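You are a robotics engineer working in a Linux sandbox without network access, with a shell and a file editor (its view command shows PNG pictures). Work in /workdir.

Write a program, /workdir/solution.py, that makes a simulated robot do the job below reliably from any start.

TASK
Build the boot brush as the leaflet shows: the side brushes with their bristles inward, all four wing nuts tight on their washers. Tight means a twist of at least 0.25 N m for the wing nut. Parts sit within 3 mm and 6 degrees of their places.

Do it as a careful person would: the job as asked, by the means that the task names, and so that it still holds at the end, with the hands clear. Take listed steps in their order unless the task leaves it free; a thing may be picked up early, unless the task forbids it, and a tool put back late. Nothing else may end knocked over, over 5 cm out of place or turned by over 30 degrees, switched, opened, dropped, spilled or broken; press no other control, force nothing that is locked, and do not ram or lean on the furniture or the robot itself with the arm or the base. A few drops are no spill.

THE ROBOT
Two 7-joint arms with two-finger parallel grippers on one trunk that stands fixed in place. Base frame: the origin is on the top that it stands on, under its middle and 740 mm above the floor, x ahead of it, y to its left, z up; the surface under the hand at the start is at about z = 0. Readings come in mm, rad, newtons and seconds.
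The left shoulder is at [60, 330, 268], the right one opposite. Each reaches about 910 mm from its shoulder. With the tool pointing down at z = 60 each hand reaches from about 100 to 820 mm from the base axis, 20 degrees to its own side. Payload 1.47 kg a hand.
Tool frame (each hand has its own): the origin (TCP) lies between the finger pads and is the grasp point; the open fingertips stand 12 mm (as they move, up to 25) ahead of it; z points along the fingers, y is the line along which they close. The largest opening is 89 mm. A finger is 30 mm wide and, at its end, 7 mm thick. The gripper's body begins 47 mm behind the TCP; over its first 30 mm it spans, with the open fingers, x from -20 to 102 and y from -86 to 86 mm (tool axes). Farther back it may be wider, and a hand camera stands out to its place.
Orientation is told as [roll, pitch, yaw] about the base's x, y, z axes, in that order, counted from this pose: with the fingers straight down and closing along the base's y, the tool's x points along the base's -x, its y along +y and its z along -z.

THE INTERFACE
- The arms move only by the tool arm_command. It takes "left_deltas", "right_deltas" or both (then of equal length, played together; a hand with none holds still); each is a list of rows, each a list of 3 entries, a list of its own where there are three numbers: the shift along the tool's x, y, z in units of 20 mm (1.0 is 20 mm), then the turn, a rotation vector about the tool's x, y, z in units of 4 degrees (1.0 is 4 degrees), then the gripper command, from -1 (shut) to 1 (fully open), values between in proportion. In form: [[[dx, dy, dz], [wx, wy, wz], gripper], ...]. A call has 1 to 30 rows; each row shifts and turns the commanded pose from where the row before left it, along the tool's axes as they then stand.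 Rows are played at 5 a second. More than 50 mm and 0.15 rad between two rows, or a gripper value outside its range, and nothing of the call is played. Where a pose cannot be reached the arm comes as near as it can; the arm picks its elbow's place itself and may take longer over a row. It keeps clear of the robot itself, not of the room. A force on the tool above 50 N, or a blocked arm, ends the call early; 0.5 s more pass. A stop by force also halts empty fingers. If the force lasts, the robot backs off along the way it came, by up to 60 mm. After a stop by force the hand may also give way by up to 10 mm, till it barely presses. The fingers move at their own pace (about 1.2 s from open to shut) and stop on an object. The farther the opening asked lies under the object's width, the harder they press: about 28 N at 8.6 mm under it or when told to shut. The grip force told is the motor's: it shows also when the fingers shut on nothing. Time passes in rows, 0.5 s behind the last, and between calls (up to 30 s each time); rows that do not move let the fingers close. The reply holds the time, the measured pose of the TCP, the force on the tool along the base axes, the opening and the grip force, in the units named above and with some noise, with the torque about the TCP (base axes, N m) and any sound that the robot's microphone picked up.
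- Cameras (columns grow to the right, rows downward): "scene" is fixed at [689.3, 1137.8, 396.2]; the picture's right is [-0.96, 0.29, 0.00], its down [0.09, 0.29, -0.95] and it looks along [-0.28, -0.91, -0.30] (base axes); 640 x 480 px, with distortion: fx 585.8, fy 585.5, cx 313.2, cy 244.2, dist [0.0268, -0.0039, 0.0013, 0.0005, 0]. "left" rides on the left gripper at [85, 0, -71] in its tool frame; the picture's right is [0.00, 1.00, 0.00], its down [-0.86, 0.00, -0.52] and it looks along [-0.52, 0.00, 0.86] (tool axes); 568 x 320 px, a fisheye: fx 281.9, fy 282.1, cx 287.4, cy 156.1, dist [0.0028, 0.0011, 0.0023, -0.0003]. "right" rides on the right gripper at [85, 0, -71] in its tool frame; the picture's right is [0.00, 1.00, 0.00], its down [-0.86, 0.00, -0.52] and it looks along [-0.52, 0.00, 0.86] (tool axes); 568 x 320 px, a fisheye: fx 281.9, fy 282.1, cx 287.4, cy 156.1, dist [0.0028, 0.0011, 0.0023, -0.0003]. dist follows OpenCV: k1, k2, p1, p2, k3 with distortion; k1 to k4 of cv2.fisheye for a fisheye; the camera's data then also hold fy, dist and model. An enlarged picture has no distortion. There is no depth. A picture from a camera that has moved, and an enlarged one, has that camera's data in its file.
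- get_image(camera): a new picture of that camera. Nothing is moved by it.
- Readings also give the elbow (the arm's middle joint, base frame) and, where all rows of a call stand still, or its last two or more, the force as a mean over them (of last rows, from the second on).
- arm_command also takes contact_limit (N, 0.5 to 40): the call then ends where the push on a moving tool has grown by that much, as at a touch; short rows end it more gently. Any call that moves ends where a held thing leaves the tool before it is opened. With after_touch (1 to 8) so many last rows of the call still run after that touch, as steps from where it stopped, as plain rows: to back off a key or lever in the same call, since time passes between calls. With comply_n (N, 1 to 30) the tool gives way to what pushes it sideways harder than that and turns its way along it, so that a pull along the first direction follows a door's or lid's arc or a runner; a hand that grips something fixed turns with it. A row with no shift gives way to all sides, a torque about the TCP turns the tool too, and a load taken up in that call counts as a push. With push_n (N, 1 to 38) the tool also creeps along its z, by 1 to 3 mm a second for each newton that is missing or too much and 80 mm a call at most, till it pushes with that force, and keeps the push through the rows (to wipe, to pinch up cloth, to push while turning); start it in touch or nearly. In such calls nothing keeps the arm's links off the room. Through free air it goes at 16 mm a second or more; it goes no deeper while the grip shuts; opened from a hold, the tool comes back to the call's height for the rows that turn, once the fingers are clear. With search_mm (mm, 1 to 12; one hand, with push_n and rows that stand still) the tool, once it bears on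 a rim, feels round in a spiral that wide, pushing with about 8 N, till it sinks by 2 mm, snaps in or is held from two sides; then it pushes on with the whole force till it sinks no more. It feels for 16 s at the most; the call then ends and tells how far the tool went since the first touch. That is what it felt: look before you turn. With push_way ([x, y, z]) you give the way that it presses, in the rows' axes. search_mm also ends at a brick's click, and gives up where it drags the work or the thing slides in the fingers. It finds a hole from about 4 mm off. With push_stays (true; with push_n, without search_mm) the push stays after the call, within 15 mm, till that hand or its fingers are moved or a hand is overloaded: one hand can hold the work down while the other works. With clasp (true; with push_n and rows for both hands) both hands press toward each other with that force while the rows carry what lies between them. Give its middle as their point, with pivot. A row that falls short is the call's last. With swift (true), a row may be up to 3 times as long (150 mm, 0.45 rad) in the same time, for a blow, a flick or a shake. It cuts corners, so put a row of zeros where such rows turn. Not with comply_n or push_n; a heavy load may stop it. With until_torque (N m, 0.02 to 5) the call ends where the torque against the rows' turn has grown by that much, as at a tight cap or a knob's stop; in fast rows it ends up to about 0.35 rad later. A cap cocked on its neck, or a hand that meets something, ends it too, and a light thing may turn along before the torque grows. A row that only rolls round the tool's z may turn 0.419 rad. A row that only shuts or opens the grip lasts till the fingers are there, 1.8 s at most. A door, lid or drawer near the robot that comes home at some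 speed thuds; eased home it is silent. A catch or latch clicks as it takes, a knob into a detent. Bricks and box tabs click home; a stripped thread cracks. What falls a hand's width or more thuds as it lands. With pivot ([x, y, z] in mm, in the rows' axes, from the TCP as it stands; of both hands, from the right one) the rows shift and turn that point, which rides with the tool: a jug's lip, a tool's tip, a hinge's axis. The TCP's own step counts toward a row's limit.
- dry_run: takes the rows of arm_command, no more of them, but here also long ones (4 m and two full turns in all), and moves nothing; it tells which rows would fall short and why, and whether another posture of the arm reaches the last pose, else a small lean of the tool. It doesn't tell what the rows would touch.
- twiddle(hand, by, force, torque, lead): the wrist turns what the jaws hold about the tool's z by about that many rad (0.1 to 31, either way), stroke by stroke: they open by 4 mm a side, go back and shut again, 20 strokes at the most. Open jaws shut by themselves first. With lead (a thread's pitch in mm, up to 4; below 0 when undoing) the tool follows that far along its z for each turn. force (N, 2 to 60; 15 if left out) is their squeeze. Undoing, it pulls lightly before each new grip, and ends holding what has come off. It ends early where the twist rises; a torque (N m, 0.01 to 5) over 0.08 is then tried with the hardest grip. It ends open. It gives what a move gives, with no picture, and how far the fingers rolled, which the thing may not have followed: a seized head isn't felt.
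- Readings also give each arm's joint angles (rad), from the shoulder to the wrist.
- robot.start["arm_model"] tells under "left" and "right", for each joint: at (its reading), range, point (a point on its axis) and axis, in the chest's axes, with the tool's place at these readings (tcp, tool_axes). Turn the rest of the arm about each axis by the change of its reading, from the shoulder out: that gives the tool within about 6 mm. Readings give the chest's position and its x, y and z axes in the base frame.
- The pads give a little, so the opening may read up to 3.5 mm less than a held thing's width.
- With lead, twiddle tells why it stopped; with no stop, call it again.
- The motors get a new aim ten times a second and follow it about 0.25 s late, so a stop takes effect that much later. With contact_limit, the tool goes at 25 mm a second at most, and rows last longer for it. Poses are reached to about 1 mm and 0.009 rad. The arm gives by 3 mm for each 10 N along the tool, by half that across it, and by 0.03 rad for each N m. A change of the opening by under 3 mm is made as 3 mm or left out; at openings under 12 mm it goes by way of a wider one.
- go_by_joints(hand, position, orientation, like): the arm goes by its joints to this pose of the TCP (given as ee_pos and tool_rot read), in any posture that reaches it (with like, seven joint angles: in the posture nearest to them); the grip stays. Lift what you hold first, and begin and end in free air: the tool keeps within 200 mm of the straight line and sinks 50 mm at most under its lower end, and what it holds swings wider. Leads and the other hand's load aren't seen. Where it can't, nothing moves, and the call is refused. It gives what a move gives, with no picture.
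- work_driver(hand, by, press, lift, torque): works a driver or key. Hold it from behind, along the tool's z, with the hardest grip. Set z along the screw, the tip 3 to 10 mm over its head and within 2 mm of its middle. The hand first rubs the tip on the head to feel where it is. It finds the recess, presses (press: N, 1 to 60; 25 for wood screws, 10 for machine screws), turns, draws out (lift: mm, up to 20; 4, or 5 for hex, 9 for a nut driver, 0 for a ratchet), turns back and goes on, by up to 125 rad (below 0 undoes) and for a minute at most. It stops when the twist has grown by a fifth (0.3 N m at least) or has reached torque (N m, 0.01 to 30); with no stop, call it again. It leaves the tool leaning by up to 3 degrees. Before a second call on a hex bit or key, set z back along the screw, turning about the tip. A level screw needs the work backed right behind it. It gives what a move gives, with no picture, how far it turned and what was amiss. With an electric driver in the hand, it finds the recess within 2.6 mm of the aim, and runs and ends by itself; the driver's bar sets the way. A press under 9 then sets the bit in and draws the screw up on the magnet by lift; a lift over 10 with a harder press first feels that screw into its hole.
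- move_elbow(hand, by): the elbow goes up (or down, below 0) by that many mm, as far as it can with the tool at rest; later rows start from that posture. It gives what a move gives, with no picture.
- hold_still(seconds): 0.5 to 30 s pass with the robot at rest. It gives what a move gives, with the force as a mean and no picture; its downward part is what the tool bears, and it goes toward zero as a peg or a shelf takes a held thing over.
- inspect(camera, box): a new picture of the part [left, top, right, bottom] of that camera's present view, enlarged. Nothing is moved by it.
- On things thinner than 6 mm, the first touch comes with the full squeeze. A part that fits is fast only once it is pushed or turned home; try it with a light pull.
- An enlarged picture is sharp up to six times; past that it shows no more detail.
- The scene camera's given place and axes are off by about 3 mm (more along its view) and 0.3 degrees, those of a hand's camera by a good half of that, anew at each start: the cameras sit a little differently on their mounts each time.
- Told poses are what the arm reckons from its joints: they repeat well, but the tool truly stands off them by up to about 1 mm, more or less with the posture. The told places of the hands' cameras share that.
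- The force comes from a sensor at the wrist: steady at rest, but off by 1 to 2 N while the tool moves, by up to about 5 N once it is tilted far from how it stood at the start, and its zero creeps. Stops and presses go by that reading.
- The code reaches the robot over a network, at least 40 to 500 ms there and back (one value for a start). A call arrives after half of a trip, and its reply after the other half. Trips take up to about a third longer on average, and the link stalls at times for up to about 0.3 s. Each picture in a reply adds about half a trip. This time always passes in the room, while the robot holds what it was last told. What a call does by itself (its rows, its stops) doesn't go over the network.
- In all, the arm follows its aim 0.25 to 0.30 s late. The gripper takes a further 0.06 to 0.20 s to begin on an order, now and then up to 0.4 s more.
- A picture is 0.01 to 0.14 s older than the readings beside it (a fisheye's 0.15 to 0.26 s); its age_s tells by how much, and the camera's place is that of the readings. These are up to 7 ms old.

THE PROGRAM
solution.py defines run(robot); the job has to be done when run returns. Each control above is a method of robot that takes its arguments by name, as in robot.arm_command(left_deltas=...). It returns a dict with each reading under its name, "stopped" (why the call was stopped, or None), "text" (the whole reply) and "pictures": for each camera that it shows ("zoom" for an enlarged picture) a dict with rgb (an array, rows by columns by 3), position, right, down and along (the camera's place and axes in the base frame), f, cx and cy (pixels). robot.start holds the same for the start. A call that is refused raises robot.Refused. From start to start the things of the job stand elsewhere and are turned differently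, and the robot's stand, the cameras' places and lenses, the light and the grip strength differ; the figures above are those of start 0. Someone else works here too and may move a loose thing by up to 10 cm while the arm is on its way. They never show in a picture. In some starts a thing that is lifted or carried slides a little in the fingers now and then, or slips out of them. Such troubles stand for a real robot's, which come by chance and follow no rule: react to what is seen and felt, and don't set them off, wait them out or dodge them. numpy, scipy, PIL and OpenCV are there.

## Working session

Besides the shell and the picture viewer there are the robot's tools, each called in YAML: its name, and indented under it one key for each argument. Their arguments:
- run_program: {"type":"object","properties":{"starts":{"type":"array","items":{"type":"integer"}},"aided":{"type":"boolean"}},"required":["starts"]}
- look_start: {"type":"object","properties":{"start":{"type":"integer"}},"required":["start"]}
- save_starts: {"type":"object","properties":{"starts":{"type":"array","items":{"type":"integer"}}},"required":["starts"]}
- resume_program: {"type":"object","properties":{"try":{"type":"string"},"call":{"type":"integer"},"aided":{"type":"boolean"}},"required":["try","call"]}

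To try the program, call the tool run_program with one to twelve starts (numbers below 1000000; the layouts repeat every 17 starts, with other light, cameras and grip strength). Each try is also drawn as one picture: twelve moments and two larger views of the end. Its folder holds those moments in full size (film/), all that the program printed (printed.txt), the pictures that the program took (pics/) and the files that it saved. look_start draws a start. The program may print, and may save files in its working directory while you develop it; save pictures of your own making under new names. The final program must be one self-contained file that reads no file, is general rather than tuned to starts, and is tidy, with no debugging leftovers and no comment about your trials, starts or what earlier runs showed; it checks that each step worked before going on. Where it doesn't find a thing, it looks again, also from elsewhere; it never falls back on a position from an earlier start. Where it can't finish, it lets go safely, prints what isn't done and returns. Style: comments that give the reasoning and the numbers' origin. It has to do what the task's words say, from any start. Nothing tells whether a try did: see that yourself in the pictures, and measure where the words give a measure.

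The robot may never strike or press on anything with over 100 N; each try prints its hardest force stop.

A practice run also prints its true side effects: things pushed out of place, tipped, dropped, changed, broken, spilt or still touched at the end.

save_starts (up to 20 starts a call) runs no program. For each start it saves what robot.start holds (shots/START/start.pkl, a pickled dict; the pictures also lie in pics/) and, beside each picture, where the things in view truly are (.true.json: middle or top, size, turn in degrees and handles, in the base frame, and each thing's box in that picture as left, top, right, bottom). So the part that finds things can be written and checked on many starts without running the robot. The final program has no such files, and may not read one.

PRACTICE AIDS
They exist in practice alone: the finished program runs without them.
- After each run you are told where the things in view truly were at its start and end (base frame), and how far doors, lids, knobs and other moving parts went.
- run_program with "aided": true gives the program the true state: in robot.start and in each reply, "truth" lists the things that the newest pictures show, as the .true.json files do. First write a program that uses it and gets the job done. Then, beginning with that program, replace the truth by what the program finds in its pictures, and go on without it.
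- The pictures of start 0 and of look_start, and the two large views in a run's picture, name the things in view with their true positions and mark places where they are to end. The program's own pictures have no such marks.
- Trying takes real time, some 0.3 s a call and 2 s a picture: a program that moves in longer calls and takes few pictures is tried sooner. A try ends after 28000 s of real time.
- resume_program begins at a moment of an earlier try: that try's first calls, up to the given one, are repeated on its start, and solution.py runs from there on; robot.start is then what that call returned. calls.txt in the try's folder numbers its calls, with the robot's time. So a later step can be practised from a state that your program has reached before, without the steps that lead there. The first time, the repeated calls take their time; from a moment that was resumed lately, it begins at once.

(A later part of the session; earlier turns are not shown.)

View /workdir/runs/037_start106/film.png

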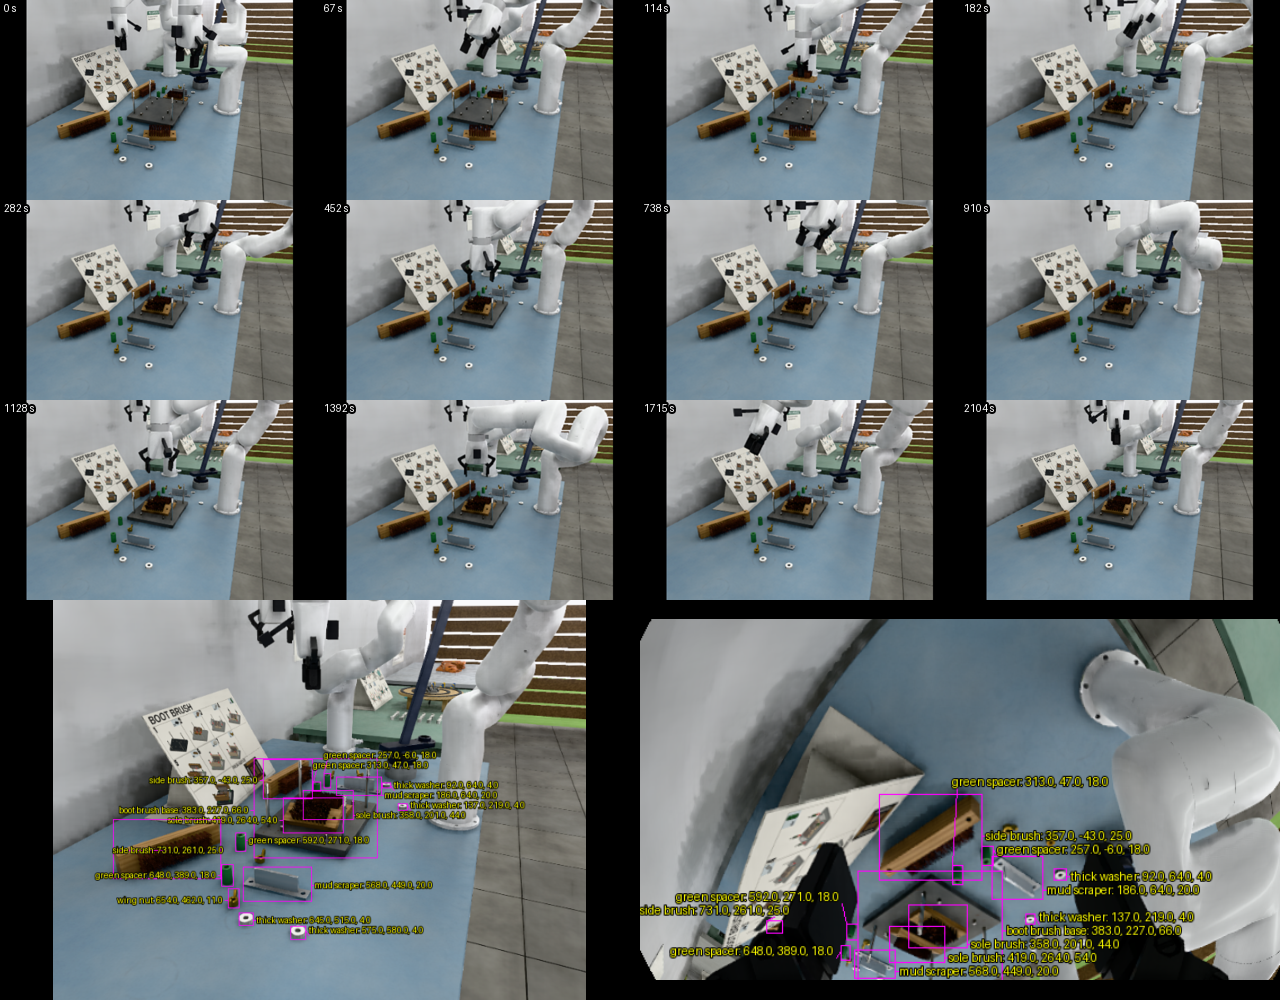

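View /workdir/runs/037_start100/film.png

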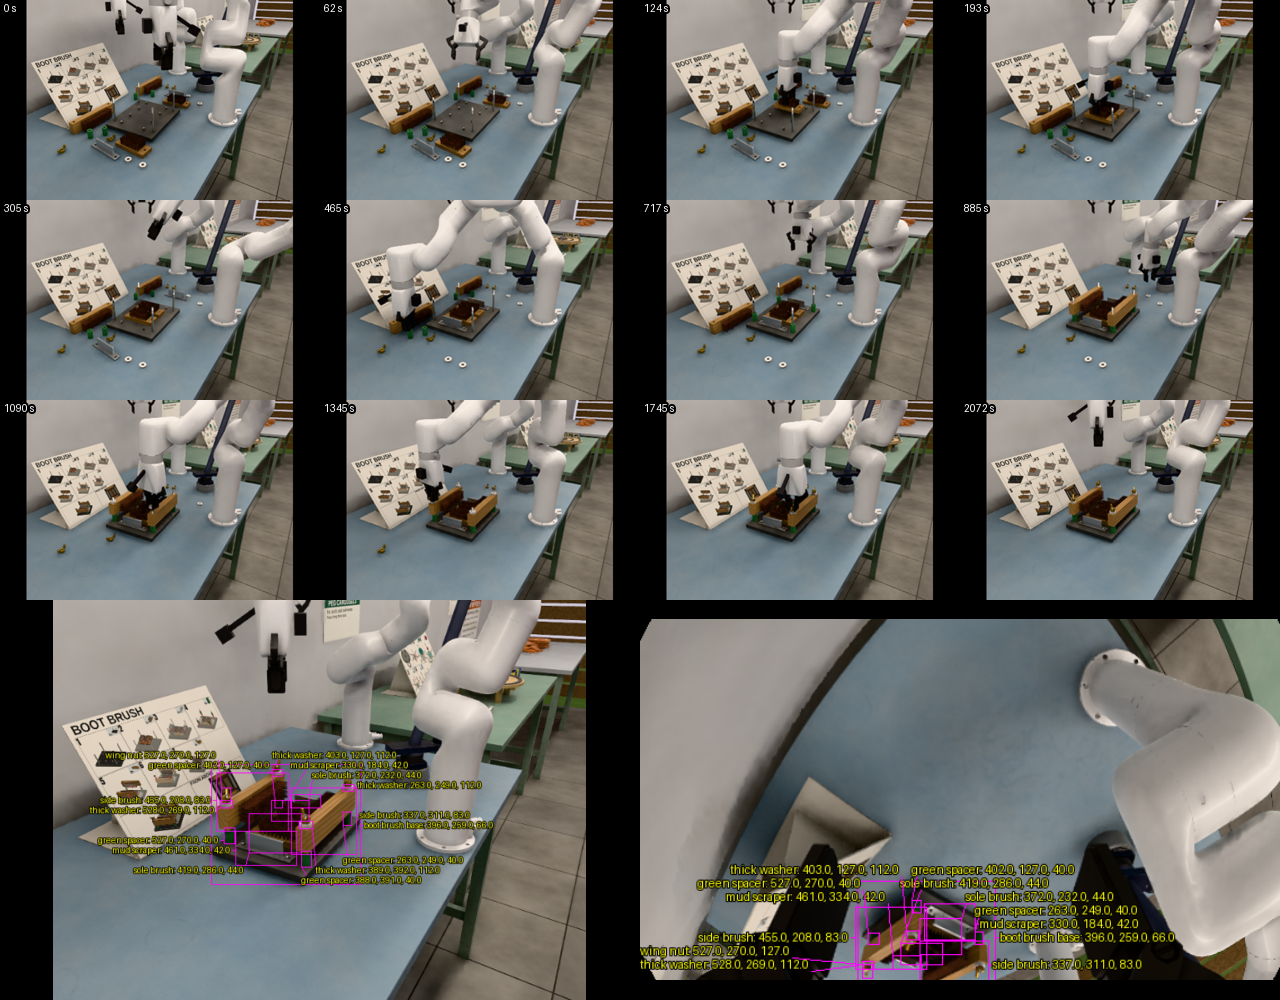

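```bash
cd /workdir; cat dev/src/p1_geometry.py dev/src/p2_vision.py
```

```text
"""Builds the boot brush in the leaflet's order.

Every part has a small solid model.  The hand camera finds the parts by colour,
and those models are fitted to the edges in its pictures: on the table before a
grasp, in the fingers before a part is lowered, and on the base afterwards.

Lengths are in mm, forces in N, angles in degrees unless a name says otherwise.
A pose is a 4 x 4 matrix.
"""
import itertools
from collections import namedtuple
from functools import cached_property, lru_cache

import cv2
import numpy as np
from scipy import ndimage
from scipy.spatial import ConvexHull
from scipy.spatial.transform import Rotation


class Setback(Exception):
    """A step did not work out as planned."""


# --------------------------------------------------------------------------
# Poses and solids
# --------------------------------------------------------------------------

def pose(shift=(0, 0, 0), turn=(0, 0, 0)):
    """The pose with this shift and this rotation vector."""
    matrix = np.eye(4)
    matrix[:3, :3] = Rotation.from_rotvec(turn, degrees=True).as_matrix()
    matrix[:3, 3] = shift
    return matrix


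def upright(x, y, z=0.0, yaw=0.0):
    return pose((x, y, z), (0, 0, yaw))


def inverse(matrix):
    return np.linalg.inv(matrix)


def carry(matrix, points):
    return np.asarray(points, float) @ matrix[:3, :3].T + matrix[:3, 3]


def rotation_of(matrix):
    return Rotation.from_matrix(matrix[:3, :3]).as_rotvec(degrees=True)


def heading(matrix):
    """The yaw of a pose, read from its y axis, which a tilt of the hand leaves level."""
    return np.degrees(np.arctan2(-matrix[0, 1], matrix[1, 1]))


def nudged(matrix, step):
    """The pose shifted and turned about its own origin by six numbers in its own axes."""
    return matrix @ pose(step[:3], step[3:])


def apart(a, b):
    """How far two poses differ: (distance, angle)."""
    return np.linalg.norm(a[:3, 3] - b[:3, 3]), np.linalg.norm(rotation_of(inverse(a) @ b))


def wrapped(angle, period=360.0):
    return (angle + period / 2) % period - period / 2


class Solid:
    """A convex body, given by its corners, with the colour class that it shows."""

    def __init__(self, corners, colour=None):
        hull = ConvexHull(corners)
        self.corners = hull.points[hull.vertices]
        self.planes = np.unique(hull.equations.round(5), axis=0)
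        self.colour = colour

    def gap(self, points):
        """Distance from each point to the body, never overrated; negative inside."""
        return (points @ self.planes[:, :3].T + self.planes[:, 3]).max(1)

    def crossing(self, eye, points, swell=0.0):
        """Where each ray enters the body (0 at the eye, 1 at the point); inf if it misses."""
        height = self.planes[:, :3] @ eye + self.planes[:, 3] - swell
        rate = (points - eye) @ self.planes[:, :3].T
        when = -height / np.where(np.abs(rate) < 1e-9, 1e-9, rate)
        enter = np.where(rate <= -1e-9, when, -np.inf).max(1)
        leave = np.where(rate > -1e-9, when, np.inf).min(1)
        return np.where((enter < leave) & (leave > 0), enter, np.inf)

    def skin(self):
        """Points on the surface, about 4 mm from each other."""
        spans = zip(self.corners.min(0), self.corners.max(0))
        axes = [np.linspace(low, high, int((high - low) // 4) + 2) for low, high in spans]
        grid = np.stack(np.meshgrid(*axes), -1).reshape(-1, 3)
        return np.vstack([self.corners[::4], grid[np.abs(self.gap(grid)) < 2]])

    def outline(self, eye):
        """The corners on the silhouette as seen from eye, clockwise in a picture."""
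        ahead = self.corners.mean(0) - eye
        right = np.cross(ahead, np.eye(3)[np.argmin(np.abs(ahead))])
        down = np.cross(ahead, right)
        rays = self.corners - eye
        flat = np.c_[rays @ right / np.linalg.norm(right), rays @ down / np.linalg.norm(down)]
        return self.corners[ConvexHull(flat / (rays @ ahead)[:, None]).vertices]


def box(xs, ys, zs, colour=None, bevel=0.0):
    corners = np.array(list(itertools.product(xs, ys, zs)), float)
    inward = np.sign(corners.mean(0) - corners) * bevel
    return Solid(np.vstack([corners + inward * (1 - axis) for axis in np.eye(3)]), colour)


def circle(x, y, z, radius, sides=32):
    angle = np.arange(sides) * 2 * np.pi / sides
    return np.c_[x + radius * np.cos(angle), y + radius * np.sin(angle), np.full(sides, float(z))]


def cylinder(x, y, zs, radius, colour=None, bevel=0.0):
    levels = [(zs[0], radius - bevel), (zs[0] + bevel, radius), (zs[1] - bevel, radius), (zs[1], radius - bevel)]
    return Solid(np.vstack([circle(x, y, z, r) for z, r in levels]), colour)


def along_loop(corners, spacing):
    """Evenly spaced points on a closed polygon, with the way it runs at each."""
    sides = np.roll(corners, -1, 0) - corners
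    lengths = np.linalg.norm(sides, axis=1)
    ends = np.cumsum(lengths)
    count = int(np.clip(ends[-1] / spacing, 16, 160))
    at = (np.arange(count) + 0.5) * ends[-1] / count
    side = np.searchsorted(ends, at)
    ways = sides[side] / lengths[side, None]
    return corners[side] + ways * (at - ends[side] + lengths[side])[:, None], ways


# --------------------------------------------------------------------------
# The parts.  Sizes were measured in hand-camera pictures.  A part's origin is
# the middle of its underside, x runs along it and z up.
# --------------------------------------------------------------------------

class Kind:
    """What all parts of one sort share.

    solids: the bodies, whose silhouettes are fitted (all but the ragged bristles).
    rims: closed curves that show as edges inside the silhouette.
    symmetry: the turn about z after which it looks the same; 0 if it is round.
    pitch: how far it has toppled; 0 if it stands.
    """

    def __init__(self, name, solids, rims, symmetry, pitch=0):
        self.name, self.solids, self.rims, self.symmetry, self.pitch = name, solids, rims, symmetry, pitch
        self.corners = np.vstack([solid.corners for solid in solids])
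        self.width, self.height = np.ptp(self.corners[:, 1]), self.corners[:, 2].max()
        self.radius = np.linalg.norm(self.corners[:, :2], axis=1).max()

    @cached_property
    def skin(self):
        return np.vstack([solid.skin() for solid in self.solids])


class Thing:
    """One part, or the hand's own fingers, at a pose."""

    def __init__(self, kind, where):
        self.kind, self.pose = kind, where
        self.score = 0.5                                  # how clearly it was seen, 0 to 1

    def on(self, frame):
        """The same thing, with its pose taken as given in that frame."""
        return Thing(self.kind, frame @ self.pose)

    @property
    def middle(self):
        return carry(self.pose, (0, 0, self.kind.height / 2))

    def gap(self, points):
        local = carry(inverse(self.pose), points)
        return np.min([solid.gap(local) for solid in self.kind.solids], axis=0)


PLATE_TOP, PIN_TOP, STUD_TOP = 22.0, 34.0, 131.3
STUD_LEDGE = 108.0                                       # measured by touch: a narrow hole catches on a stud here
SOLE_AT, SCRAPER_AT, PIN_ACROSS = 36.0, 100.0, 54.0      # pins: along and across the plate
STUD_ALONG, STUD_ACROSS = 95.0, 92.0
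PINS = [(s * u, t * PIN_ACROSS) for u in (SOLE_AT, SCRAPER_AT) for s in (-1, 1) for t in (-1, 1)]
STUDS = [(s * STUD_ALONG, t * STUD_ACROSS) for s in (-1, 1) for t in (-1, 1)]

WING = ((7, 2), (15, 6), (19.7, 12), (19.7, 21), (19, 21.9), (14, 21.9), (7, 10))      # outline as (x, z)

BASE = Kind("base",
            [box((-135, 135), (-110, 110), (8, PLATE_TOP), "grey", 1.3)]
            + [cylinder(x, y, (PLATE_TOP, PIN_TOP), 3.9, "steel", 0.9) for x, y in PINS]
            + [cylinder(x, y, (PLATE_TOP, STUD_TOP), 3.9, "steel", 0.9) for x, y in STUDS],
            [], 180)
STUD = Kind("stud", [cylinder(0, 0, (PLATE_TOP, STUD_TOP), 4, "steel", 1)], [circle(0, 0, STUD_TOP, 3)], 0)
SOLE = Kind("sole brush",
            [box((-65, 65), (-27, 27), (0, 16), "wood", 0.6), box((-46, 46), (-24, 24), (16, 43), "bristle")],
            [circle(s * PIN_ACROSS, 0, 16, 4.5) for s in (-1, 1)], 180)
SCRAPER = Kind("scraper",
               [box((-65, 65), (-13, 13), (0, 6), "steel", 0.5), box((-45, 45), (-3, 3), (6, 40), "steel", 0.7)],
               [circle(s * PIN_ACROSS, 0, 6, 4.5) for s in (-1, 1)], 180)
SPACER = Kind("spacer", [cylinder(0, 0, (0, 36), 10, "green", 0.7)], [circle(0, 0, 36, 5.5)], 0)
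SIDE = Kind("side brush",                                # its bristles point along +y
            [box((-110, 110), (-13, 13), (0, 50), "wood", 0.6), box((-77, 77), (13, 42), (6, 44), "bristle")],
            [circle(s * STUD_ALONG, 0, 50, 4.5) for s in (-1, 1)], 360)
WASHER = Kind("washer", [cylinder(0, 0, (0, 8), 12, "steel", 0.7)], [circle(0, 0, 7, 4.5)], 0)
NUT = Kind("wing nut",
           [cylinder(0, 0, (0, 12), 9, "brass", 0.7)]
           + [Solid([(s * x, y, z) for x, z in WING for y in (-2.4, 2.4)], "brass") for s in (-1, 1)],
           [circle(0, 0, 11.3, 4.4)], 180)


def toppled(kind, symmetry, pitch=90, roll=0):
    """The kind as it lies when it has fallen over, with its top toward +x."""
    turned = pose(turn=(0, pitch, 0)) @ upright(0, 0, 0, 90 + roll)
    corners = carry(turned, kind.corners)
    low, high = corners.min(0), corners.max(0)
    rest = upright(-(low[0] + high[0]) / 2, 0, -low[2]) @ turned
    solids = [Solid(carry(rest, solid.corners), solid.colour) for solid in kind.solids]
    bores = [rim * (1, 1, end) + (0, 0, 0.7 * (1 - end)) for rim in kind.rims for end in (0, 1)]
    return Kind("fallen " + kind.name, solids, [carry(rest, bore) for bore in bores], symmetry, pitch)


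# The small parts may topple when they are dropped.  A nut then rolls on its hub, as far
# as its wings let it, or it tips on until both wings are on the table.
FALLEN = {SPACER: [toppled(SPACER, 180)],
          WASHER: [toppled(WASHER, 180)],
          NUT: [toppled(NUT, 360, roll=roll) for roll in (-20, -7, 7, 20)] + [toppled(NUT, 360, pitch=123)]}


# --------------------------------------------------------------------------
# The hand, in its tool frame
# --------------------------------------------------------------------------

FULL_OPENING = 88.8
DOWN = np.diag([-1.0, 1, -1, 1])                         # the pose from which the robot counts roll, pitch and yaw
LOOK_DOWN = 31.1                                         # the tilt at which the camera looks straight down
CAMERA = pose((85, 0, -71), (0, -LOOK_DOWN, 0)) @ pose(turn=(0, 0, 90))      # axes: right, down, along


def fingertip(opening):
    """How far the fingertips stand ahead of the TCP: they swing on 52 mm links."""
    return np.sqrt(52.0 ** 2 - (opening / 2 - 9.7) ** 2) - 26.7


@lru_cache(maxsize=None)
def hand_shape(opening):
    """The fingers, their links, the gripper's body, the camera and the arm's last link at a (whole) opening."""
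    half, tip = opening / 2, fingertip(opening)
    body = [(s * x, t * 52, z) for x, z in ((22, -46), (38, -110), (38, -190)) for s in (-1, 1) for t in (-1, 1)]
    camera = [(x, y, z) for x, z in ((71, -80), (94, -64), (107, -88), (84, -102)) for y in (-14, 14)]
    solids = [Solid(body), Solid(camera), box((-57, -30), (-16, 16), (-122, -84)), cylinder(0, 0, (-300, -190), 55)]
    for s in (-1, 1):
        link = ((half - 2, tip - 38), (half + 17, tip - 36), (half + 47, tip - 74), (half + 40, tip - 88), (half / 2, tip - 66))
        solids += [box((-15, 15), (s * half, s * (half + 7)), (tip - 38, tip)),
                   box((-9, 9), (s * half, s * (half + 14)), (tip - 38, tip - 10)),
                   Solid([(x, s * y, z) for y, z in link for x in (-15, 15)])]
    return Kind("hand", solids, [], 360)


def hand_pose(position, yaw, tilt=0.0):
    """The tool pointing down, turned by yaw and with its fingers tilted toward its camera's side."""
    return pose(position, (0, 0, yaw)) @ DOWN @ pose(turn=(0, tilt, 0))


# --------------------------------------------------------------------------
# Pictures
# --------------------------------------------------------------------------

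def log_colour(rgb):
    """Per pixel: redness, blueness (both against green) and lightness, as logarithms.

    A colour cast or another exposure only adds a constant to these.
    """
    log = np.log(rgb.astype(np.float32) + 8)             # the 8 calms the grain in dark pixels
    return np.dstack([log[..., 0] - log[..., 1], log[..., 2] - log[..., 1], log[..., 1]])


def table_colour(rgb):
    """The table's colour in a picture from high up, where it is the bluest large area."""
    colour = log_colour(cv2.GaussianBlur(rgb, (0, 0), 1)).reshape(-1, 3)
    colour = colour[colour[:, 2] > np.percentile(colour[:, 2], 30)]
    blue = colour[:, 1] - colour[:, 0]
    return np.median(colour[blue > np.percentile(blue, 70)], axis=0)


def ramp(value, zero, one):
    return np.clip((value - zero) / (one - zero), 0, 1)


class View:
    """An enlarged (so undistorted) picture with the camera's pose and the hand in front of it."""

    def __init__(self, picture, hand, table, mount):
        self.f, self.centre = picture["f"], np.array([picture["cx"], picture["cy"]])
        self.told = hand.pose @ CAMERA
        self.camera = nudged(self.told, mount)
        self.hand = hand
        self.colour = log_colour(cv2.GaussianBlur(picture["rgb"].astype(np.float32), (0, 0), 0.7)) - np.float32(table)
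        self.size = np.array(self.colour.shape[1::-1])
        self.classes = self.classify()

    def classify(self):
        """How much each pixel looks like each material, from 0 to 1.

        Against the table, (redness, blueness) is about (0.15, -0.11) for anything grey,
        (0.4, -0.55) for wood, (0.35, -1.1) for brass, (0.75, -0.6) for the dark bristles
        and (-0.5, -0.65) for the spacers.  Each ramp lies between two of these.
        """
        red, blue, light = np.moveaxis(self.colour, 2, 0)
        warm = red - blue
        green = ramp(-red - blue, 0.3, 0.8) * ramp(red, 0.05, -0.15)
        table = ramp(warm, 0.17, 0.05) * ramp(red + blue, -0.4, -0.2) * ramp(light, -1.7, -1.3)
        usual, bright = np.percentile(light[table > 0.5], (50, 85)) if (table > 0.5).mean() > 0.1 else (0.0, 0.3)
        shiny = ramp(light - bright, 0.1, 0.25)           # steel may mirror the table's blue, but is lighter
        light, table = light - usual, table * (1 - shiny)
        brown = ramp(warm, 0.4, 0.8) * ramp(red, 0.05, 0.2)
        bristle = brown * ramp(red + 0.25 * blue, 0.35, 0.48) * ramp(light, -0.6, -1.0)
        grey = np.maximum(ramp(warm, 0.06, 0.18), shiny) * ramp(warm, 0.62, 0.42) * (1 - green) * ramp(light, -1.6, -1.2)
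        return {"table": table, "green": green, "bristle": bristle, "grey": grey,
                "wood": brown * (1 - bristle) * ramp(light, -1.9, -1.4),
                "brass": brown * (1 - bristle) * ramp(light, -2.1, -1.6) * (0.6 + 0.4 * ramp(blue, -0.6, -0.95))}

    def pixels(self, seen):
        """The pixels of points given in the camera's frame."""
        return self.centre + self.f * seen[..., :2] / np.maximum(seen[..., 2:], 1.0)

    def project(self, points):
        return self.pixels(carry(inverse(self.camera), points))

    def onto(self, pixels, z):
        """The points at height z that these pixels show."""
        flat = (np.atleast_2d(pixels) - self.centre) / self.f
        rays = np.c_[flat, np.ones(len(flat))] @ self.camera[:3, :3].T
        return self.camera[:3, 3] + rays * (z - self.camera[2, 3]) / rays[:, 2:]

    def inside(self, pixels, border=3):
        return ((pixels >= border) & (pixels < self.size - border)).all(-1)

    def hidden(self, points, things, swell):
        """Which points lie behind the hand or behind one of the things, taken a little larger."""
        hidden = np.zeros(len(points), bool)
        for thing in [self.hand, *things]:
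            back = inverse(thing.pose)
            eye, local = carry(back, self.camera[:3, 3]), carry(back, points)
            for solid in thing.kind.solids:
                if solid.gap(eye[None])[0] > swell:       # not the camera's own housing
                    hidden |= solid.crossing(eye, local, swell) < 1
        return hidden

    def covered(self, things, colours=None):
        """The mask of the things' silhouettes (of their solids with these colours only, if given)."""
        mask = np.zeros(self.size[::-1], np.uint8)
        for thing in things:
            to_camera = inverse(self.camera) @ thing.pose
            for solid in thing.kind.solids:
                seen = carry(to_camera, solid.corners)
                seen = seen[seen[:, 2] > 15]
                if len(seen) > 2 and (colours is None or solid.colour in colours):
                    cv2.fillConvexPoly(mask, cv2.convexHull(self.pixels(seen).round().astype(np.int32)), 1)
        return mask > 0


def sample(image, pixels):
    at = pixels.astype(np.float32)
    return cv2.remap(image, at[..., 0], at[..., 1], cv2.INTER_LINEAR, borderMode=cv2.BORDER_REPLICATE)


# --------------------------------------------------------------------------
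# Fitting a model to the edges in pictures
# --------------------------------------------------------------------------

def model_edges(thing, view, others):
    """Points on the thing's edges that the view should show.

    Returns the points and the edges' directions in the thing's frame, and the colour class inside each.
    """
    kind = thing.kind
    eye = carry(inverse(thing.pose), view.camera[:3, 3])
    spacing = 3 * np.linalg.norm(eye) / view.f
    loops = [(solid.outline(eye), solid) for solid in kind.solids if solid.colour != "bristle"]
    found = []
    for corners, owner in loops + [(rim, None) for rim in kind.rims]:
        points, ways = along_loop(corners, spacing)
        keep = np.ones(len(points), bool)
        for solid in kind.solids:
            if owner is None:                             # a rim lies on the surface of its solid
                keep &= solid.crossing(eye, points, 1.0 if solid.colour == "bristle" else -1.2) > 1
            elif solid is not owner:                      # no edge shows between like colours
                entry = solid.crossing(eye, points, 0.3)
                keep &= entry > (1e9 if solid.colour == owner.colour else 1)
        found.append((points[keep], ways[keep], np.full(keep.sum(), owner.colour if owner else "rim", object)))
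    points, ways, colours = (np.concatenate(column) for column in zip(*found))
    world = carry(thing.pose, points)
    keep = view.inside(view.project(world)) & ~view.hidden(world, others, 0.8)
    return points[keep], ways[keep], colours[keep]


def edge_strength(view, pixels, normals, colours, offsets):
    """How much the picture looks like the wanted edge (0 to 1) at these offsets along each normal.

    Coloured parts must end there in their own colour, which shadows cannot fake.  Steel
    mirrors its surroundings, so for it, and for the rims of holes, any step counts.
    """
    half = np.maximum(np.diff(offsets[:, :2]), 1.0)[..., None] * normals[:, None]
    at = pixels[:, None] + offsets[..., None] * normals[:, None]
    aside = normals[:, None, ::-1] * (1, -1)

    def step(image, rows):
        return sum(sample(image, (at - half + side * aside)[rows]) - sample(image, (at + half + side * aside)[rows])
                   for side in (-1, 0, 1)) / 3

    contrast = np.linalg.norm(step(view.colour, slice(None)) * (1.5, 1.5, 1), axis=2)
    strength = contrast / (contrast + 0.12)
    for colour in set(colours) & set(view.classes):
        rows = colours == colour
        strength[rows] = np.sqrt(strength[rows] * np.clip(step(view.classes[colour], rows), 0, 1))
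    return strength


def solve_edges(gather, spread, reach):
    """Finds the parameters with which most model edges lie on picture edges.

    gather(x) lists, per view, the view, the visible model edges and a function that gives the
    pose of the model in the camera for any parameters.  spread is how far each parameter is
    expected from 0; reach (mm) how far from the model the first round looks for edges.
    Returns the parameters and the share of the model's edges that was found.
    """
    random = np.random.default_rng(0)
    spread = np.asarray(spread, float)
    x, share, taps = np.zeros(len(spread)), 0.0, 41
    reaches = [reach * 0.6 ** k for k in range(12) if reach * 0.6 ** k > 1.5] + [1.5] * 3
    for reach in reaches:
        rates, strengths, steps = [], [], []
        for view, (points, ways, colours), placed in gather(x):
            if not len(points):
                continue
            seen = carry(placed(x), points)
            pixels = view.pixels(seen)
            runs = view.pixels(carry(placed(x), points + 0.1 * ways)) - pixels
            normals = runs[:, ::-1] * (1, -1) / (np.linalg.norm(runs, axis=1)[:, None] + 1e-9)
            step = np.maximum(reach * view.f / seen[:, 2], 4.0) * 2 / (taps - 1)     # pixels per tap
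            moves = [view.pixels(carry(placed(x + 0.01 * change), points)) - pixels for change in np.diag(spread)]
            rates.append(np.einsum("kij,ij->ik", moves, normals) * 100 / step[:, None])
            strengths.append(edge_strength(view, pixels, normals, colours, step[:, None] * (np.arange(taps) - taps // 2)))
            steps.append(step)
        if sum(map(len, steps)) < 12:
            return x, 0.0
        rate, strength, step = np.vstack(rates), np.vstack(strengths), np.concatenate(steps)
        rows, tap = np.arange(len(step)), np.arange(taps) - taps // 2
        move = np.zeros(len(x))                           # in units of the spread
        if reach > 1.5:
            # Try many poses at once, so that a strong wrong edge nearby does not capture the fit.
            width = np.minimum(1, 0.35 * (taps // 2) / (np.sqrt((rate ** 2).mean(0)) + 1e-9))
            soft = ndimage.gaussian_filter1d(strength, 1.0, axis=1, mode="constant")
            for shrink in (1, 0.4, 0.15):
                options = np.vstack([move, move + random.normal(size=(600, len(x))) * width * shrink])
                index = np.clip((options @ rate.T).round().astype(int) + taps // 2, 0, taps - 1)
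                score = soft[rows, index].mean(1) - 0.002 * ((options + x / spread) ** 2).sum(1)
                move = options[np.argmax(score)]
        else:
            # Least squares on the nearest edge of each point; points without one lose their weight.
            peaks = strength ** 4
            blur = np.maximum(1.5 / step, 3.0)
            for _ in range(4):
                weight = peaks * np.exp(-0.5 * ((tap - (rate @ move)[:, None]) / blur[:, None]) ** 2)
                target = (weight * tap).sum(1) / (weight.sum(1) + 1e-9)
                best = weight.max(1)
                trust = best / (best + 0.02) / (1 + ((target - rate @ move) / blur * 2) ** 2) / blur ** 2
                move = np.linalg.solve(rate.T * trust @ rate + np.eye(len(x)), rate.T @ (trust * target) - x / spread)
            share = float((best > 0.015).mean())
        x = x + move * spread
    return x, share


def fit(thing, view, others, spread, reach, riders=()):
    """The thing as the view shows it, and the share of its edges found.

    spread: how far it may be off along and about its own x, y, z.
    riders: things that move with it, with poses in its frame.
    """
    members = [Thing(thing.kind, np.eye(4)), *riders]

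    def gather(x):
        group = [member.on(nudged(thing.pose, x)) for member in members]
        return [(view, model_edges(moved, view, [*others, *(other for other in group if other is not moved)]),
                 lambda y, member=member: inverse(view.camera) @ nudged(thing.pose, y) @ member.pose)
                for member, moved in zip(members, group)]

    x, share = solve_edges(gather, np.maximum(spread, 1e-3), reach)
    return Thing(thing.kind, nudged(thing.pose, x)), share


def calibrate(base, views, others):
    """Finds how the camera truly sits on the hand, from views of the base from several sides.

    The mount is off by a few mm and a few tenths of a degree; the base lies flat on the table.
    """
    def base_at(x):
        return base.pose @ upright(x[6], x[7], 0, x[8])

    def gather(x):
        for view in views:
            view.camera = nudged(view.told, x[:6])
        return [(view, model_edges(Thing(BASE, base_at(x)), view, others),
                 lambda y, view=view: inverse(nudged(view.told, y[:6])) @ base_at(y)) for view in views]

    x, share = solve_edges(gather, [2.5, 2.5, 4, 0.3, 0.3, 0.3, 3, 3, 0.7], 8)
    gather(x)
    return x[:6], Thing(BASE, base_at(x)), share
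```

```bash
cd /workdir; cat dev/src/p3_finding.py dev/src/p5_plan.py
```

```text
# --------------------------------------------------------------------------
# Finding things
# --------------------------------------------------------------------------

PARTS = (SIDE, SOLE, SCRAPER, SPACER, NUT, WASHER)       # large ones first, as their pieces may look like small ones
LEAN = 0.55             # the leaflet leans back by 0.6 mm per mm of height; a little less is counted on
POST = 60.0             # the robot's middle post stands on the origin; the rim of its foot can look like a washer
SHOWS = {"grey": ("grey",), "steel": ("grey",), "wood": ("wood", "bristle"), "bristle": ("wood", "bristle"),
         "green": ("green",), "brass": ("brass",)}


def grown(mask, pixels):
    return cv2.dilate(mask.astype(np.uint8), cv2.getStructuringElement(cv2.MORPH_ELLIPSE, (2 * pixels + 1,) * 2)) > 0


def in_sight(thing, view, others):
    """The share of the thing's corners that the view could show."""
    corners = carry(thing.pose, thing.kind.solids[0].corners)
    return float((view.inside(view.project(corners)) & ~view.hidden(corners, others, 0)).mean())


def look_alike(thing, view, others):
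    """How much of the thing's silhouette has its colours, and how much table lies around it."""
    known = grown(view.covered([view.hand, *others]), 1)
    whole = view.covered([thing])
    colours = {name for solid in thing.kind.solids for name in SHOWS[solid.colour]}
    own = sum(view.classes[name] for name in colours)[whole & ~known]
    around = view.classes["table"][grown(whole, 7) & ~grown(whole, 3) & ~known]
    return (float(own.mean()) if own.size else 0.0), (float(around.mean()) if around.size else 1.0)


def on_table(guess, view, others, reach):
    """Fits a thing that stands on the table near the guess; None if the view does not bear it out."""
    slack = reach / 2
    turn = np.degrees(slack / guess.kind.radius) if guess.kind.symmetry else 0
    thing, share = fit(guess, view, others, (slack, slack, 0, 0, 0, turn), reach)
    own, around = look_alike(thing, view, others)
    thing.score = share * own * around
    enough = in_sight(thing, view, []) > (0.55 if thing.kind.radius > 50 else 0.9) and np.linalg.norm(thing.pose[:2, 3]) > POST
    if thing.kind.pitch:                                  # seen aslant, a standing part can look much like a fallen one
        thing.score -= 0.04
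        enough = enough and thing.score > 0.58
    return thing if enough and share > 0.85 and own > 0.45 and own + around > 1.4 else None


def on_seat(part, view, others):
    """Fits a part that should be at its place on the base; None if the view does not bear it out.

    A nut may be turned any way, and be anywhere on its thread.
    """
    if part.kind is NUT:
        starts = [part.pose @ upright(0, 0, z, yaw) for z in (0, 6) for yaw in range(0, 180, 20)]
        spread, above = (0.7, 0.7, 2, 0, 0, 6), 11
    else:
        starts, spread, above = [part.pose], (1, 1, 1.5, 0.5, 0.5, 0.5), 4.5
    fits = [fit(Thing(part.kind, start), view, others, spread, 4) for start in starts]
    seen, share = max(fits, key=lambda found: found[1] * look_alike(found[0], view, [])[0])
    shift = seen.pose[:3, 3] - part.pose[:3, 3]
    placed = np.linalg.norm(shift[:2]) < 3 and -3.5 < shift[2] < above
    return seen if placed and share > 0.75 and look_alike(seen, view, [])[0] > 0.4 else None


def blobs(view, mask, z, least):
    """The patches of a mask, laid on the plane at height z: middle, yaw of the long side, length, width."""
    labels = cv2.connectedComponents(mask.astype(np.uint8))[1]
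    for label in np.flatnonzero(np.bincount(labels.ravel())[1:] > 20) + 1:
        points = view.onto(np.argwhere(labels == label)[:, ::-1], z)[:, :2]
        middle, (a, b), angle = cv2.minAreaRect(points.astype(np.float32))
        if max(a, b) >= least:
            yield np.array(middle), angle + (0 if a > b else 90), max(a, b), min(a, b)


def guesses(view, kind, free):
    """Rough poses for things of this kind, from the patches of its colour among the free pixels."""
    def patches(name, z, least, closing=0, opening=1):
        mask = (view.classes[name] > 0.4) & free
        mask = ~grown(~grown(mask, closing), closing + opening)
        return blobs(view, grown(mask, opening), z, least)

    if kind is SOLE:
        return [upright(*at, 0, yaw) for at, yaw, length, _ in patches("bristle", 32, 60, 4, 3) if length < 125]
    if kind is SIDE:
        return [upright(*at, 0, yaw + flip) @ upright(0, -27) for at, yaw, _, _ in patches("bristle", 28, 115, 4, 3)
                for flip in (0, 180)]
    if kind is SCRAPER:                                  # its blade's top may widen the patch to either side
        return [upright(*at, 0, yaw) @ upright(0, side * max(width - 26, 0) / 2)
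                for at, yaw, length, width in patches("grey", 5, 100, 2, 2) if length < 175 and width < 75 for side in (-1, 1)]
    if kind is NUT:
        return [upright(*at, 0, yaw + turn) for at, yaw, length, _ in patches("brass", 11, 20, 1, 0) if length < 55
                for turn in (0, -25, 25)]
    if kind is SPACER:                                   # a long patch may be two of them
        return [upright(*at, 0, yaw) @ upright(share * length, 0) for at, yaw, length, _ in patches("green", 18, 15)
                for share in ((0, -0.25, 0.25) if length > 45 else (0,))]
    return [upright(*at) for at, _, length, width in patches("grey", 5, 18, 1, 1) if length < 45 and width > 16]


def stands_free(thing, others):
    """Whether the thing has its place to itself, give or take a touch."""
    skin = carry(thing.pose, thing.kind.skin[::3])
    return all((other.gap(skin) < 1).mean() < 0.15 for other in others)


def fallen_guesses(view, kind, free):
    """For each patch of a small part's colour, the few ways of lying there that cover it best."""
    shown = view.classes[SHOWS[kind.solids[0].colour][0]]
    for at, along, length, _ in blobs(view, grown(~grown((shown < 0.4) | ~free, 1), 1), 10, 18):
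        # A long patch may be two parts that touch.
        shifts = (0,) if length < 50 else (-length / 2 + 18, length / 2 - 18) if length < 100 else ()
        for fallen, shift in itertools.product(FALLEN[kind], shifts):
            middle = upright(*at, 0, along) @ upright(shift, 0)
            things = [Thing(fallen, middle @ upright(0, 0, 0, yaw)) for yaw in range(0, fallen.symmetry, 20)]
            yield from sorted(things, key=lambda thing: (0.4 - shown[view.covered([thing])]).sum())[:2]


def find(view, known, also_fallen):
    """The parts that are on the table in the view and not yet known."""
    found = []
    for kind in PARTS:
        others = [*known, *found]
        free = ~grown(view.covered([view.hand, *others]), 2)
        reach = {SIDE: 16, SOLE: 14, SCRAPER: 12}.get(kind, 6)
        rough = [Thing(kind, guess) for guess in guesses(view, kind, free)]
        if also_fallen and kind in FALLEN:
            rough += fallen_guesses(view, kind, free)
        fits = [on_table(thing, view, others, reach) for thing in rough]
        for thing in sorted(filter(None, fits), key=lambda thing: -thing.score):
            if stands_free(thing, [*known, *found]):
                found.append(thing)
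    return found


def find_base(view, built, facing):
    """The base with the built parts on it, turned by less than a quarter turn from facing; None if not in view.

    It is first sought as the place where the table shows all round its silhouette and nowhere inside.
    """
    bare = view.classes["table"][::4, ::4] * ~view.covered([view.hand])[::4, ::4]
    middle = view.onto(view.size / 2, PLATE_TOP)[0]
    matches = []
    for yaw in facing + np.arange(-90, 90, 4):
        where = upright(*middle[:2], 0, yaw)
        inside = view.covered([Thing(BASE, where), *(part.on(where) for part in built)])[::4, ::4]
        around = grown(inside, 3) & ~inside
        pattern = around / around.sum() - inside / inside.sum()
        match = cv2.filter2D(bare.astype(float), -1, pattern, borderType=cv2.BORDER_CONSTANT)
        row, column = np.unravel_index(match.argmax(), match.shape)
        matches.append((match.max(), *view.onto((4 * column, 4 * row), PLATE_TOP)[0, :2], yaw))
    match, x, y, yaw = max(matches)
    base, share = fit(Thing(BASE, upright(x, y, 0, yaw)), view, [], (8, 8, 0, 0, 0, 3), 16, built)
    return base if match > 0.45 and share > 0.75 and in_sight(base, view, []) > 0.55 else None


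class Bench:
    """What is known of the table: the base, the parts on it, the loose parts and what stands around."""

    def __init__(self):
        self.base = None
        self.built = []                                   # things with poses in the base's frame
        self.loose = []
        self.room = np.zeros((0, 3))                      # points on the leaflet and whatever else is large
        self.spots = np.zeros((0, 3))                     # points with bare table around them
        self.upset = False                                # whether a part may have fallen over

    def assembly(self):
        return [self.base, *(part.on(self.base.pose) for part in self.built)]

    def things(self, but=None):
        return self.assembly() + [thing for thing in self.loose if thing is not but]

    def of_kind(self, kind):
        return [thing for thing in self.loose if thing.kind is kind]

    def fallen(self, kind):
        return [thing for thing in self.loose if thing.kind in FALLEN.get(kind, ())]

    def still_there(self, thing, view):
        return look_alike(thing, view, self.things(but=thing))[0] > 0.35

    def note(self, view):
        """Takes in a picture.  What it shows well is found anew, as it may have been moved."""
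        sight = {thing: in_sight(thing, view, self.assembly()) for thing in self.loose}
        doubted = [thing for thing in self.loose
                   if sight[thing] > 0.9 or (sight[thing] > 0.45 and not self.still_there(thing, view))]
        self.loose = [thing for thing in self.loose if thing not in doubted]
        self.loose += find(view, self.things(), self.upset)
        self.loose += [thing for thing in doubted if stands_free(thing, self.things()) and self.still_there(thing, view)]

    def map_room(self, views):
        """Puts a leaning wall round every large area where the views show neither table nor parts."""
        steps = np.arange(-700.0, 700.0, 5.0)
        cells = np.dstack([*np.meshgrid(steps, steps), np.zeros((len(steps),) * 2)]) + self.base.pose[:3, 3]
        seen, bare = np.zeros((2, *cells.shape[:2]), bool)
        for view in views:
            pixels = view.project(cells)
            known = grown(view.covered([view.hand, *self.things()]), 4)
            shown = view.inside(pixels) & (sample(np.uint8(known), pixels) == 0)
            seen |= shown
            bare |= shown & (sample(view.classes["table"], pixels) > 0.5)
        taken = grown(~grown(bare | ~seen, 3), 3)
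        self.spots = cells[::8, ::8][~grown(taken | ~seen, 10)[::8, ::8]]
        taken = ~grown(~taken, 1)                         # shadows make an area seem a cell larger
        count, areas = cv2.connectedComponents(np.uint8(taken))
        for area in range(1, count):
            foot = cells[(areas == area) & grown(~taken, 1)]
            distance = np.linalg.norm(foot - self.base.pose[:3, 3], axis=1, keepdims=True)
            away = (foot - self.base.pose[:3, 3]) / distance
            back = away[distance[:, 0] < distance.min() + 15].mean(0)             # square to its nearest side
            slope = LEAN * np.where(away @ back[:, None] > 0.5, back, away) + (0, 0, 1)
            self.room = np.vstack([self.room, *(foot + z * slope for z in range(0, 340, 8))])      # the leaflet is 330 high

    def obstacles(self, near, but=None, within=200):
        """Points on everything that the hand could touch when it works near a place."""
        points = np.vstack([self.room, *(carry(thing.pose, thing.kind.skin) for thing in self.things(but))])
        return points[np.linalg.norm(points[:, :2] - near[:2], axis=1) < within]


def clearance(tool, opening, obstacles):
    """How far the hand stays from the points.  What lies below the fingertips does not count."""
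    hand = Thing(hand_shape(round(opening)), tool)
    above = obstacles[obstacles[:, 2] > carry(tool, hand.kind.corners)[:, 2].min() - 1]
    return hand.gap(above).min() if len(above) else np.inf


# --------------------------------------------------------------------------
# Choosing a grasp
# --------------------------------------------------------------------------

SPACER_AT, SIDE_AT, WASHER_AT, NUT_AT = 22.0, 58.0, 108.0, 116.0      # the stack on a stud: heights of the undersides

# The leaflet's steps, each with the seats of its parts in the base's frame.
STEPS = ((SOLE, [upright(s * SOLE_AT, 0, PLATE_TOP, 90) for s in (-1, 1)]),
         (SCRAPER, [upright(s * SCRAPER_AT, 0, PLATE_TOP, 90) for s in (-1, 1)]),
         (SPACER, [upright(x, y, SPACER_AT) for x, y in STUDS]),
         (SIDE, [upright(0, -STUD_ACROSS, SIDE_AT), upright(0, STUD_ACROSS, SIDE_AT, 180)]),
         (WASHER, [upright(x, y, WASHER_AT) for x, y in STUDS]),
         (NUT, [upright(x, y, NUT_AT) for x, y in STUDS]))

PICK_ROOM, RELEASE_ROOM = 12.0, 6.0                      # the opening over the part's width
LOOK_ABOVE = 100.0      # this far above its grasp, the camera has a part and its neighbours in view
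HOVER = 45.0            # a held part this far above the pins or studs leaves them in view
PALM = 46.0             # behind the TCP

# A fallen part is taken with the hand at one of these two tilts and set down at the other, by its pitch.
# That leaves it well inside the angle from which it rights itself.  Beyond -39 the camera meets the table.
SWINGS = {90: (-39, 39), 123: (-39, 55)}

Grasp = namedtuple("Grasp", "tool width tilt cost")      # the tool's pose in the part's frame
Stop = namedtuple("Stop", "grasp target turn tool worth")           # where the hand takes or leaves a part


def grasp_across(width, lowest, tilt=0, along=0, across=0, cost=0, yaw=0):
    """A grasp that closes along the part's y.

    lowest: the height of the fingertips' lower corner; along: their shift toward the camera's side.
    """
    sin, cos = np.sin(np.radians(tilt)), np.cos(np.radians(tilt))
    position = np.array([-along, across, lowest + 15 * abs(sin)]) + fingertip(width) * np.array([sin, 0, cos])
    return Grasp(upright(0, 0, 0, yaw) @ hand_pose(position, 0, tilt), width, tilt, cost + abs(tilt) / 8)


@lru_cache(maxsize=None)
def grasps(kind):
    """The ways to hold a part, which their cost ranks.

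    A tilt of the hand reaches farther out or nearer to the robot, or lifts the camera over the studs.
    """
    if kind is SOLE:                                     # by its tufts, with the fingertips above the plate's edge
        return [grasp_across(48, 24, tilt, along, cost=abs(along) / 8) for tilt in (0, 15, -15) for along in (0, -15, 15)]
    if kind is SCRAPER:                                  # by its blade
        return [grasp_across(6, lowest, tilt, along, cost=abs(along) / 8 + lowest / 10)
                for lowest in (16, 24) for tilt in (0, 12, 25, -12) for along in (0, -20, 25)]
    if kind is SIDE:                                     # over block and bristles, off the middle so that one end is in view
        return [grasp_across(55, lowest, tilt, 25, across, lowest / 10, yaw)
                for lowest in (15, 25) for tilt in (0, 15, -15, 27) for across, yaw in ((14.5, 0), (-14.5, 180))]
    if kind is SPACER:                                   # by its top, as the stud comes up between the fingers
        return [grasp_across(20, 24)] + [grasp_across(20, 20, tilt, cost=8) for tilt in (15, -15)]
    if kind.pitch:                                       # the first two lean toward its top; the others can only move it
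        ways = [grasp_across(kind.width, 0, tilt, 4.5 * np.sign(tilt), yaw=180 * (tilt < 0)) for tilt in SWINGS[kind.pitch]]
        for yaw in (0, 90, 180, 270):
            width = np.ptp(kind.corners[:, 0]) if yaw % 180 else kind.width
            ways += [grasp_across(width, 0.5, tilt, along, cost=30 + yaw % 180 / 20, yaw=yaw)
                     for tilt, along in ((0, 0), (0, 9), (0, -9), (20, 6), (-20, -6))]
        return ways
    # A nut goes by its hub, with the wings between the fingers.  Tilted pads reach down to so low a part by one corner.
    width = 24 if kind is WASHER else 18
    ways = [grasp_across(width, 2.5)] + [grasp_across(width, 1.5, tilt, 9 * np.sign(tilt), cost=0.6 * abs(tilt))
                                         for tilt in (15, -15, 25, -25)]
    if kind is NUT:                                      # by the tips of its wings, where the hand only fits in crosswise
        ways += [grasp_across(39.4, 2.5, tilt, cost=25, yaw=90) for tilt in (0, 15, -15)]
    return ways


def screws_on(grasp):
    """Whether the hand can turn a nut down as it holds it: upright, by the hub."""
    return grasp is grasps(NUT)[0]


def lookout(tool, grasp):
    """Where the hand looks at a part before it takes it with the tool at this pose."""
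    return hand_pose(tool[:3, 3] + (0, 0, LOOK_ABOVE), heading(tool), np.clip(grasp.tilt, -25, 25))


def turns(kind):
    """The turns about z that make no difference to a part on the table."""
    return np.arange(0, 360, kind.symmetry or 15)


def release_height(kind, grasp, seat):
    """The height of the part's underside when it is let go: a spacer slides the last bit by itself."""
    palm = carry(grasp.tool, [(x, 0, -PALM) for x in (-22, 22)])[:, 2].min()
    return max(seat[2, 3], STUD_TOP + 6 - palm) if kind is SPACER else seat[2, 3]


def worth(arm, tool, room):
    """Ranks a pose of the hand: by its clearance up to 10 mm, then by how easy it is for the arm."""
    stretch = arm.stretch(tool)
    strain = max(stretch - 590, 0) / 20 + max(160 - stretch, 0) / 3
    return min(room, 10) - strain - ((arm.wind(tool) - 180) / 150) ** 4


def picks(bench, arm, kind):
    """Every way in which the hand could take one of the loose parts."""
    for thing in bench.of_kind(kind):
        obstacles = bench.obstacles(thing.middle, thing, 330 if kind.pitch else 200)
        for grasp, turn in itertools.product(grasps(kind), turns(kind)):
            tool = thing.pose @ upright(0, 0, 0, turn) @ grasp.tool
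            if arm.suits(tool) and arm.suits(lookout(tool, grasp)):
                room = clearance(tool, grasp.width + PICK_ROOM, obstacles)
                if room > 1:
                    yield Stop(grasp, thing, turn, tool, worth(arm, tool, room) + 5 * thing.score)


def places(bench, arm, kind, seats):
    """Every way in which the hand could put a part on one of the free seats."""
    for seat in seats:
        where = bench.base.pose @ seat
        obstacles = bench.obstacles(where[:3, 3])
        wound = arm.bearing(where[:3, 3]) + FIRST_WIND - heading(where)
        for grasp in grasps(kind):
            # A nut sits any way round, like a washer.  A hand that goes on to screw it down brings it wound up.
            for turn in [wound] if screws_on(grasp) else turns(WASHER if kind is NUT else kind):
                tool = at_height(where, release_height(kind, grasp, seat)) @ upright(0, 0, 0, turn) @ grasp.tool
                if arm.suits(tool) and arm.suits(at_height(tool, TRAVEL_Z)):
                    room = clearance(tool, grasp.width + RELEASE_ROOM, obstacles)
                    if room > 0:
                        yield Stop(grasp, seat, turn, tool, worth(arm, tool, room))


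def clearings(bench, arm, kind):
    """Ways to set a fallen part down: on the freest spots in easy reach, where the hand can swing it upright."""
    def merit(spot):
        near = bench.obstacles(spot)
        free = np.linalg.norm(near[near[:, 2] < 150, :2] - spot[:2], axis=1).min(initial=150)
        return free - abs(arm.radius(spot) - LANE - 60) / 2 - 5 * max(abs(arm.bearing(spot)) - LANE_ENDS, 0)

    def fits(tool):
        return arm.suits(tool) and clearance(tool, kind.width + PICK_ROOM, obstacles) > 10

    swinging, moving = grasps(kind)[:2], grasps(kind)[2:]
    for spot in sorted(bench.spots, key=merit)[-8:]:
        obstacles = bench.obstacles(spot, within=330)
        for yaw, (grasp, other) in itertools.product(range(0, 360, 20), (swinging, swinging[::-1])):
            where = upright(*spot, yaw)
            taken, swung = where @ grasp.tool, where @ upright(0, 0, 0, 180) @ other.tool
            if fits(taken) and fits(swung):
                value = min(worth(arm, taken, 10), worth(arm, swung, 10)) + merit(spot) / 50
                yield Stop(grasp, spot, yaw, swung, value)
                yield from (Stop(way, spot, yaw, where @ way.tool, value + worth(arm, where @ way.tool, 0))
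                            for way in moving if arm.suits(where @ way.tool))


def best_pair(starts, ends):
    """The best pick and place with the same grasp, or None."""
    pairs = []
    for grasp in {id(pick.grasp): pick.grasp for pick in starts}.values():
        pick, place = (max((stop for stop in stops if stop.grasp is grasp), key=lambda stop: stop.worth, default=None)
                       for stops in (starts, ends))
        if place:
            pairs.append((pick, place))
    return max(pairs, key=lambda pair: pair[0].worth + pair[1].worth - pair[0].grasp.cost, default=None)
```

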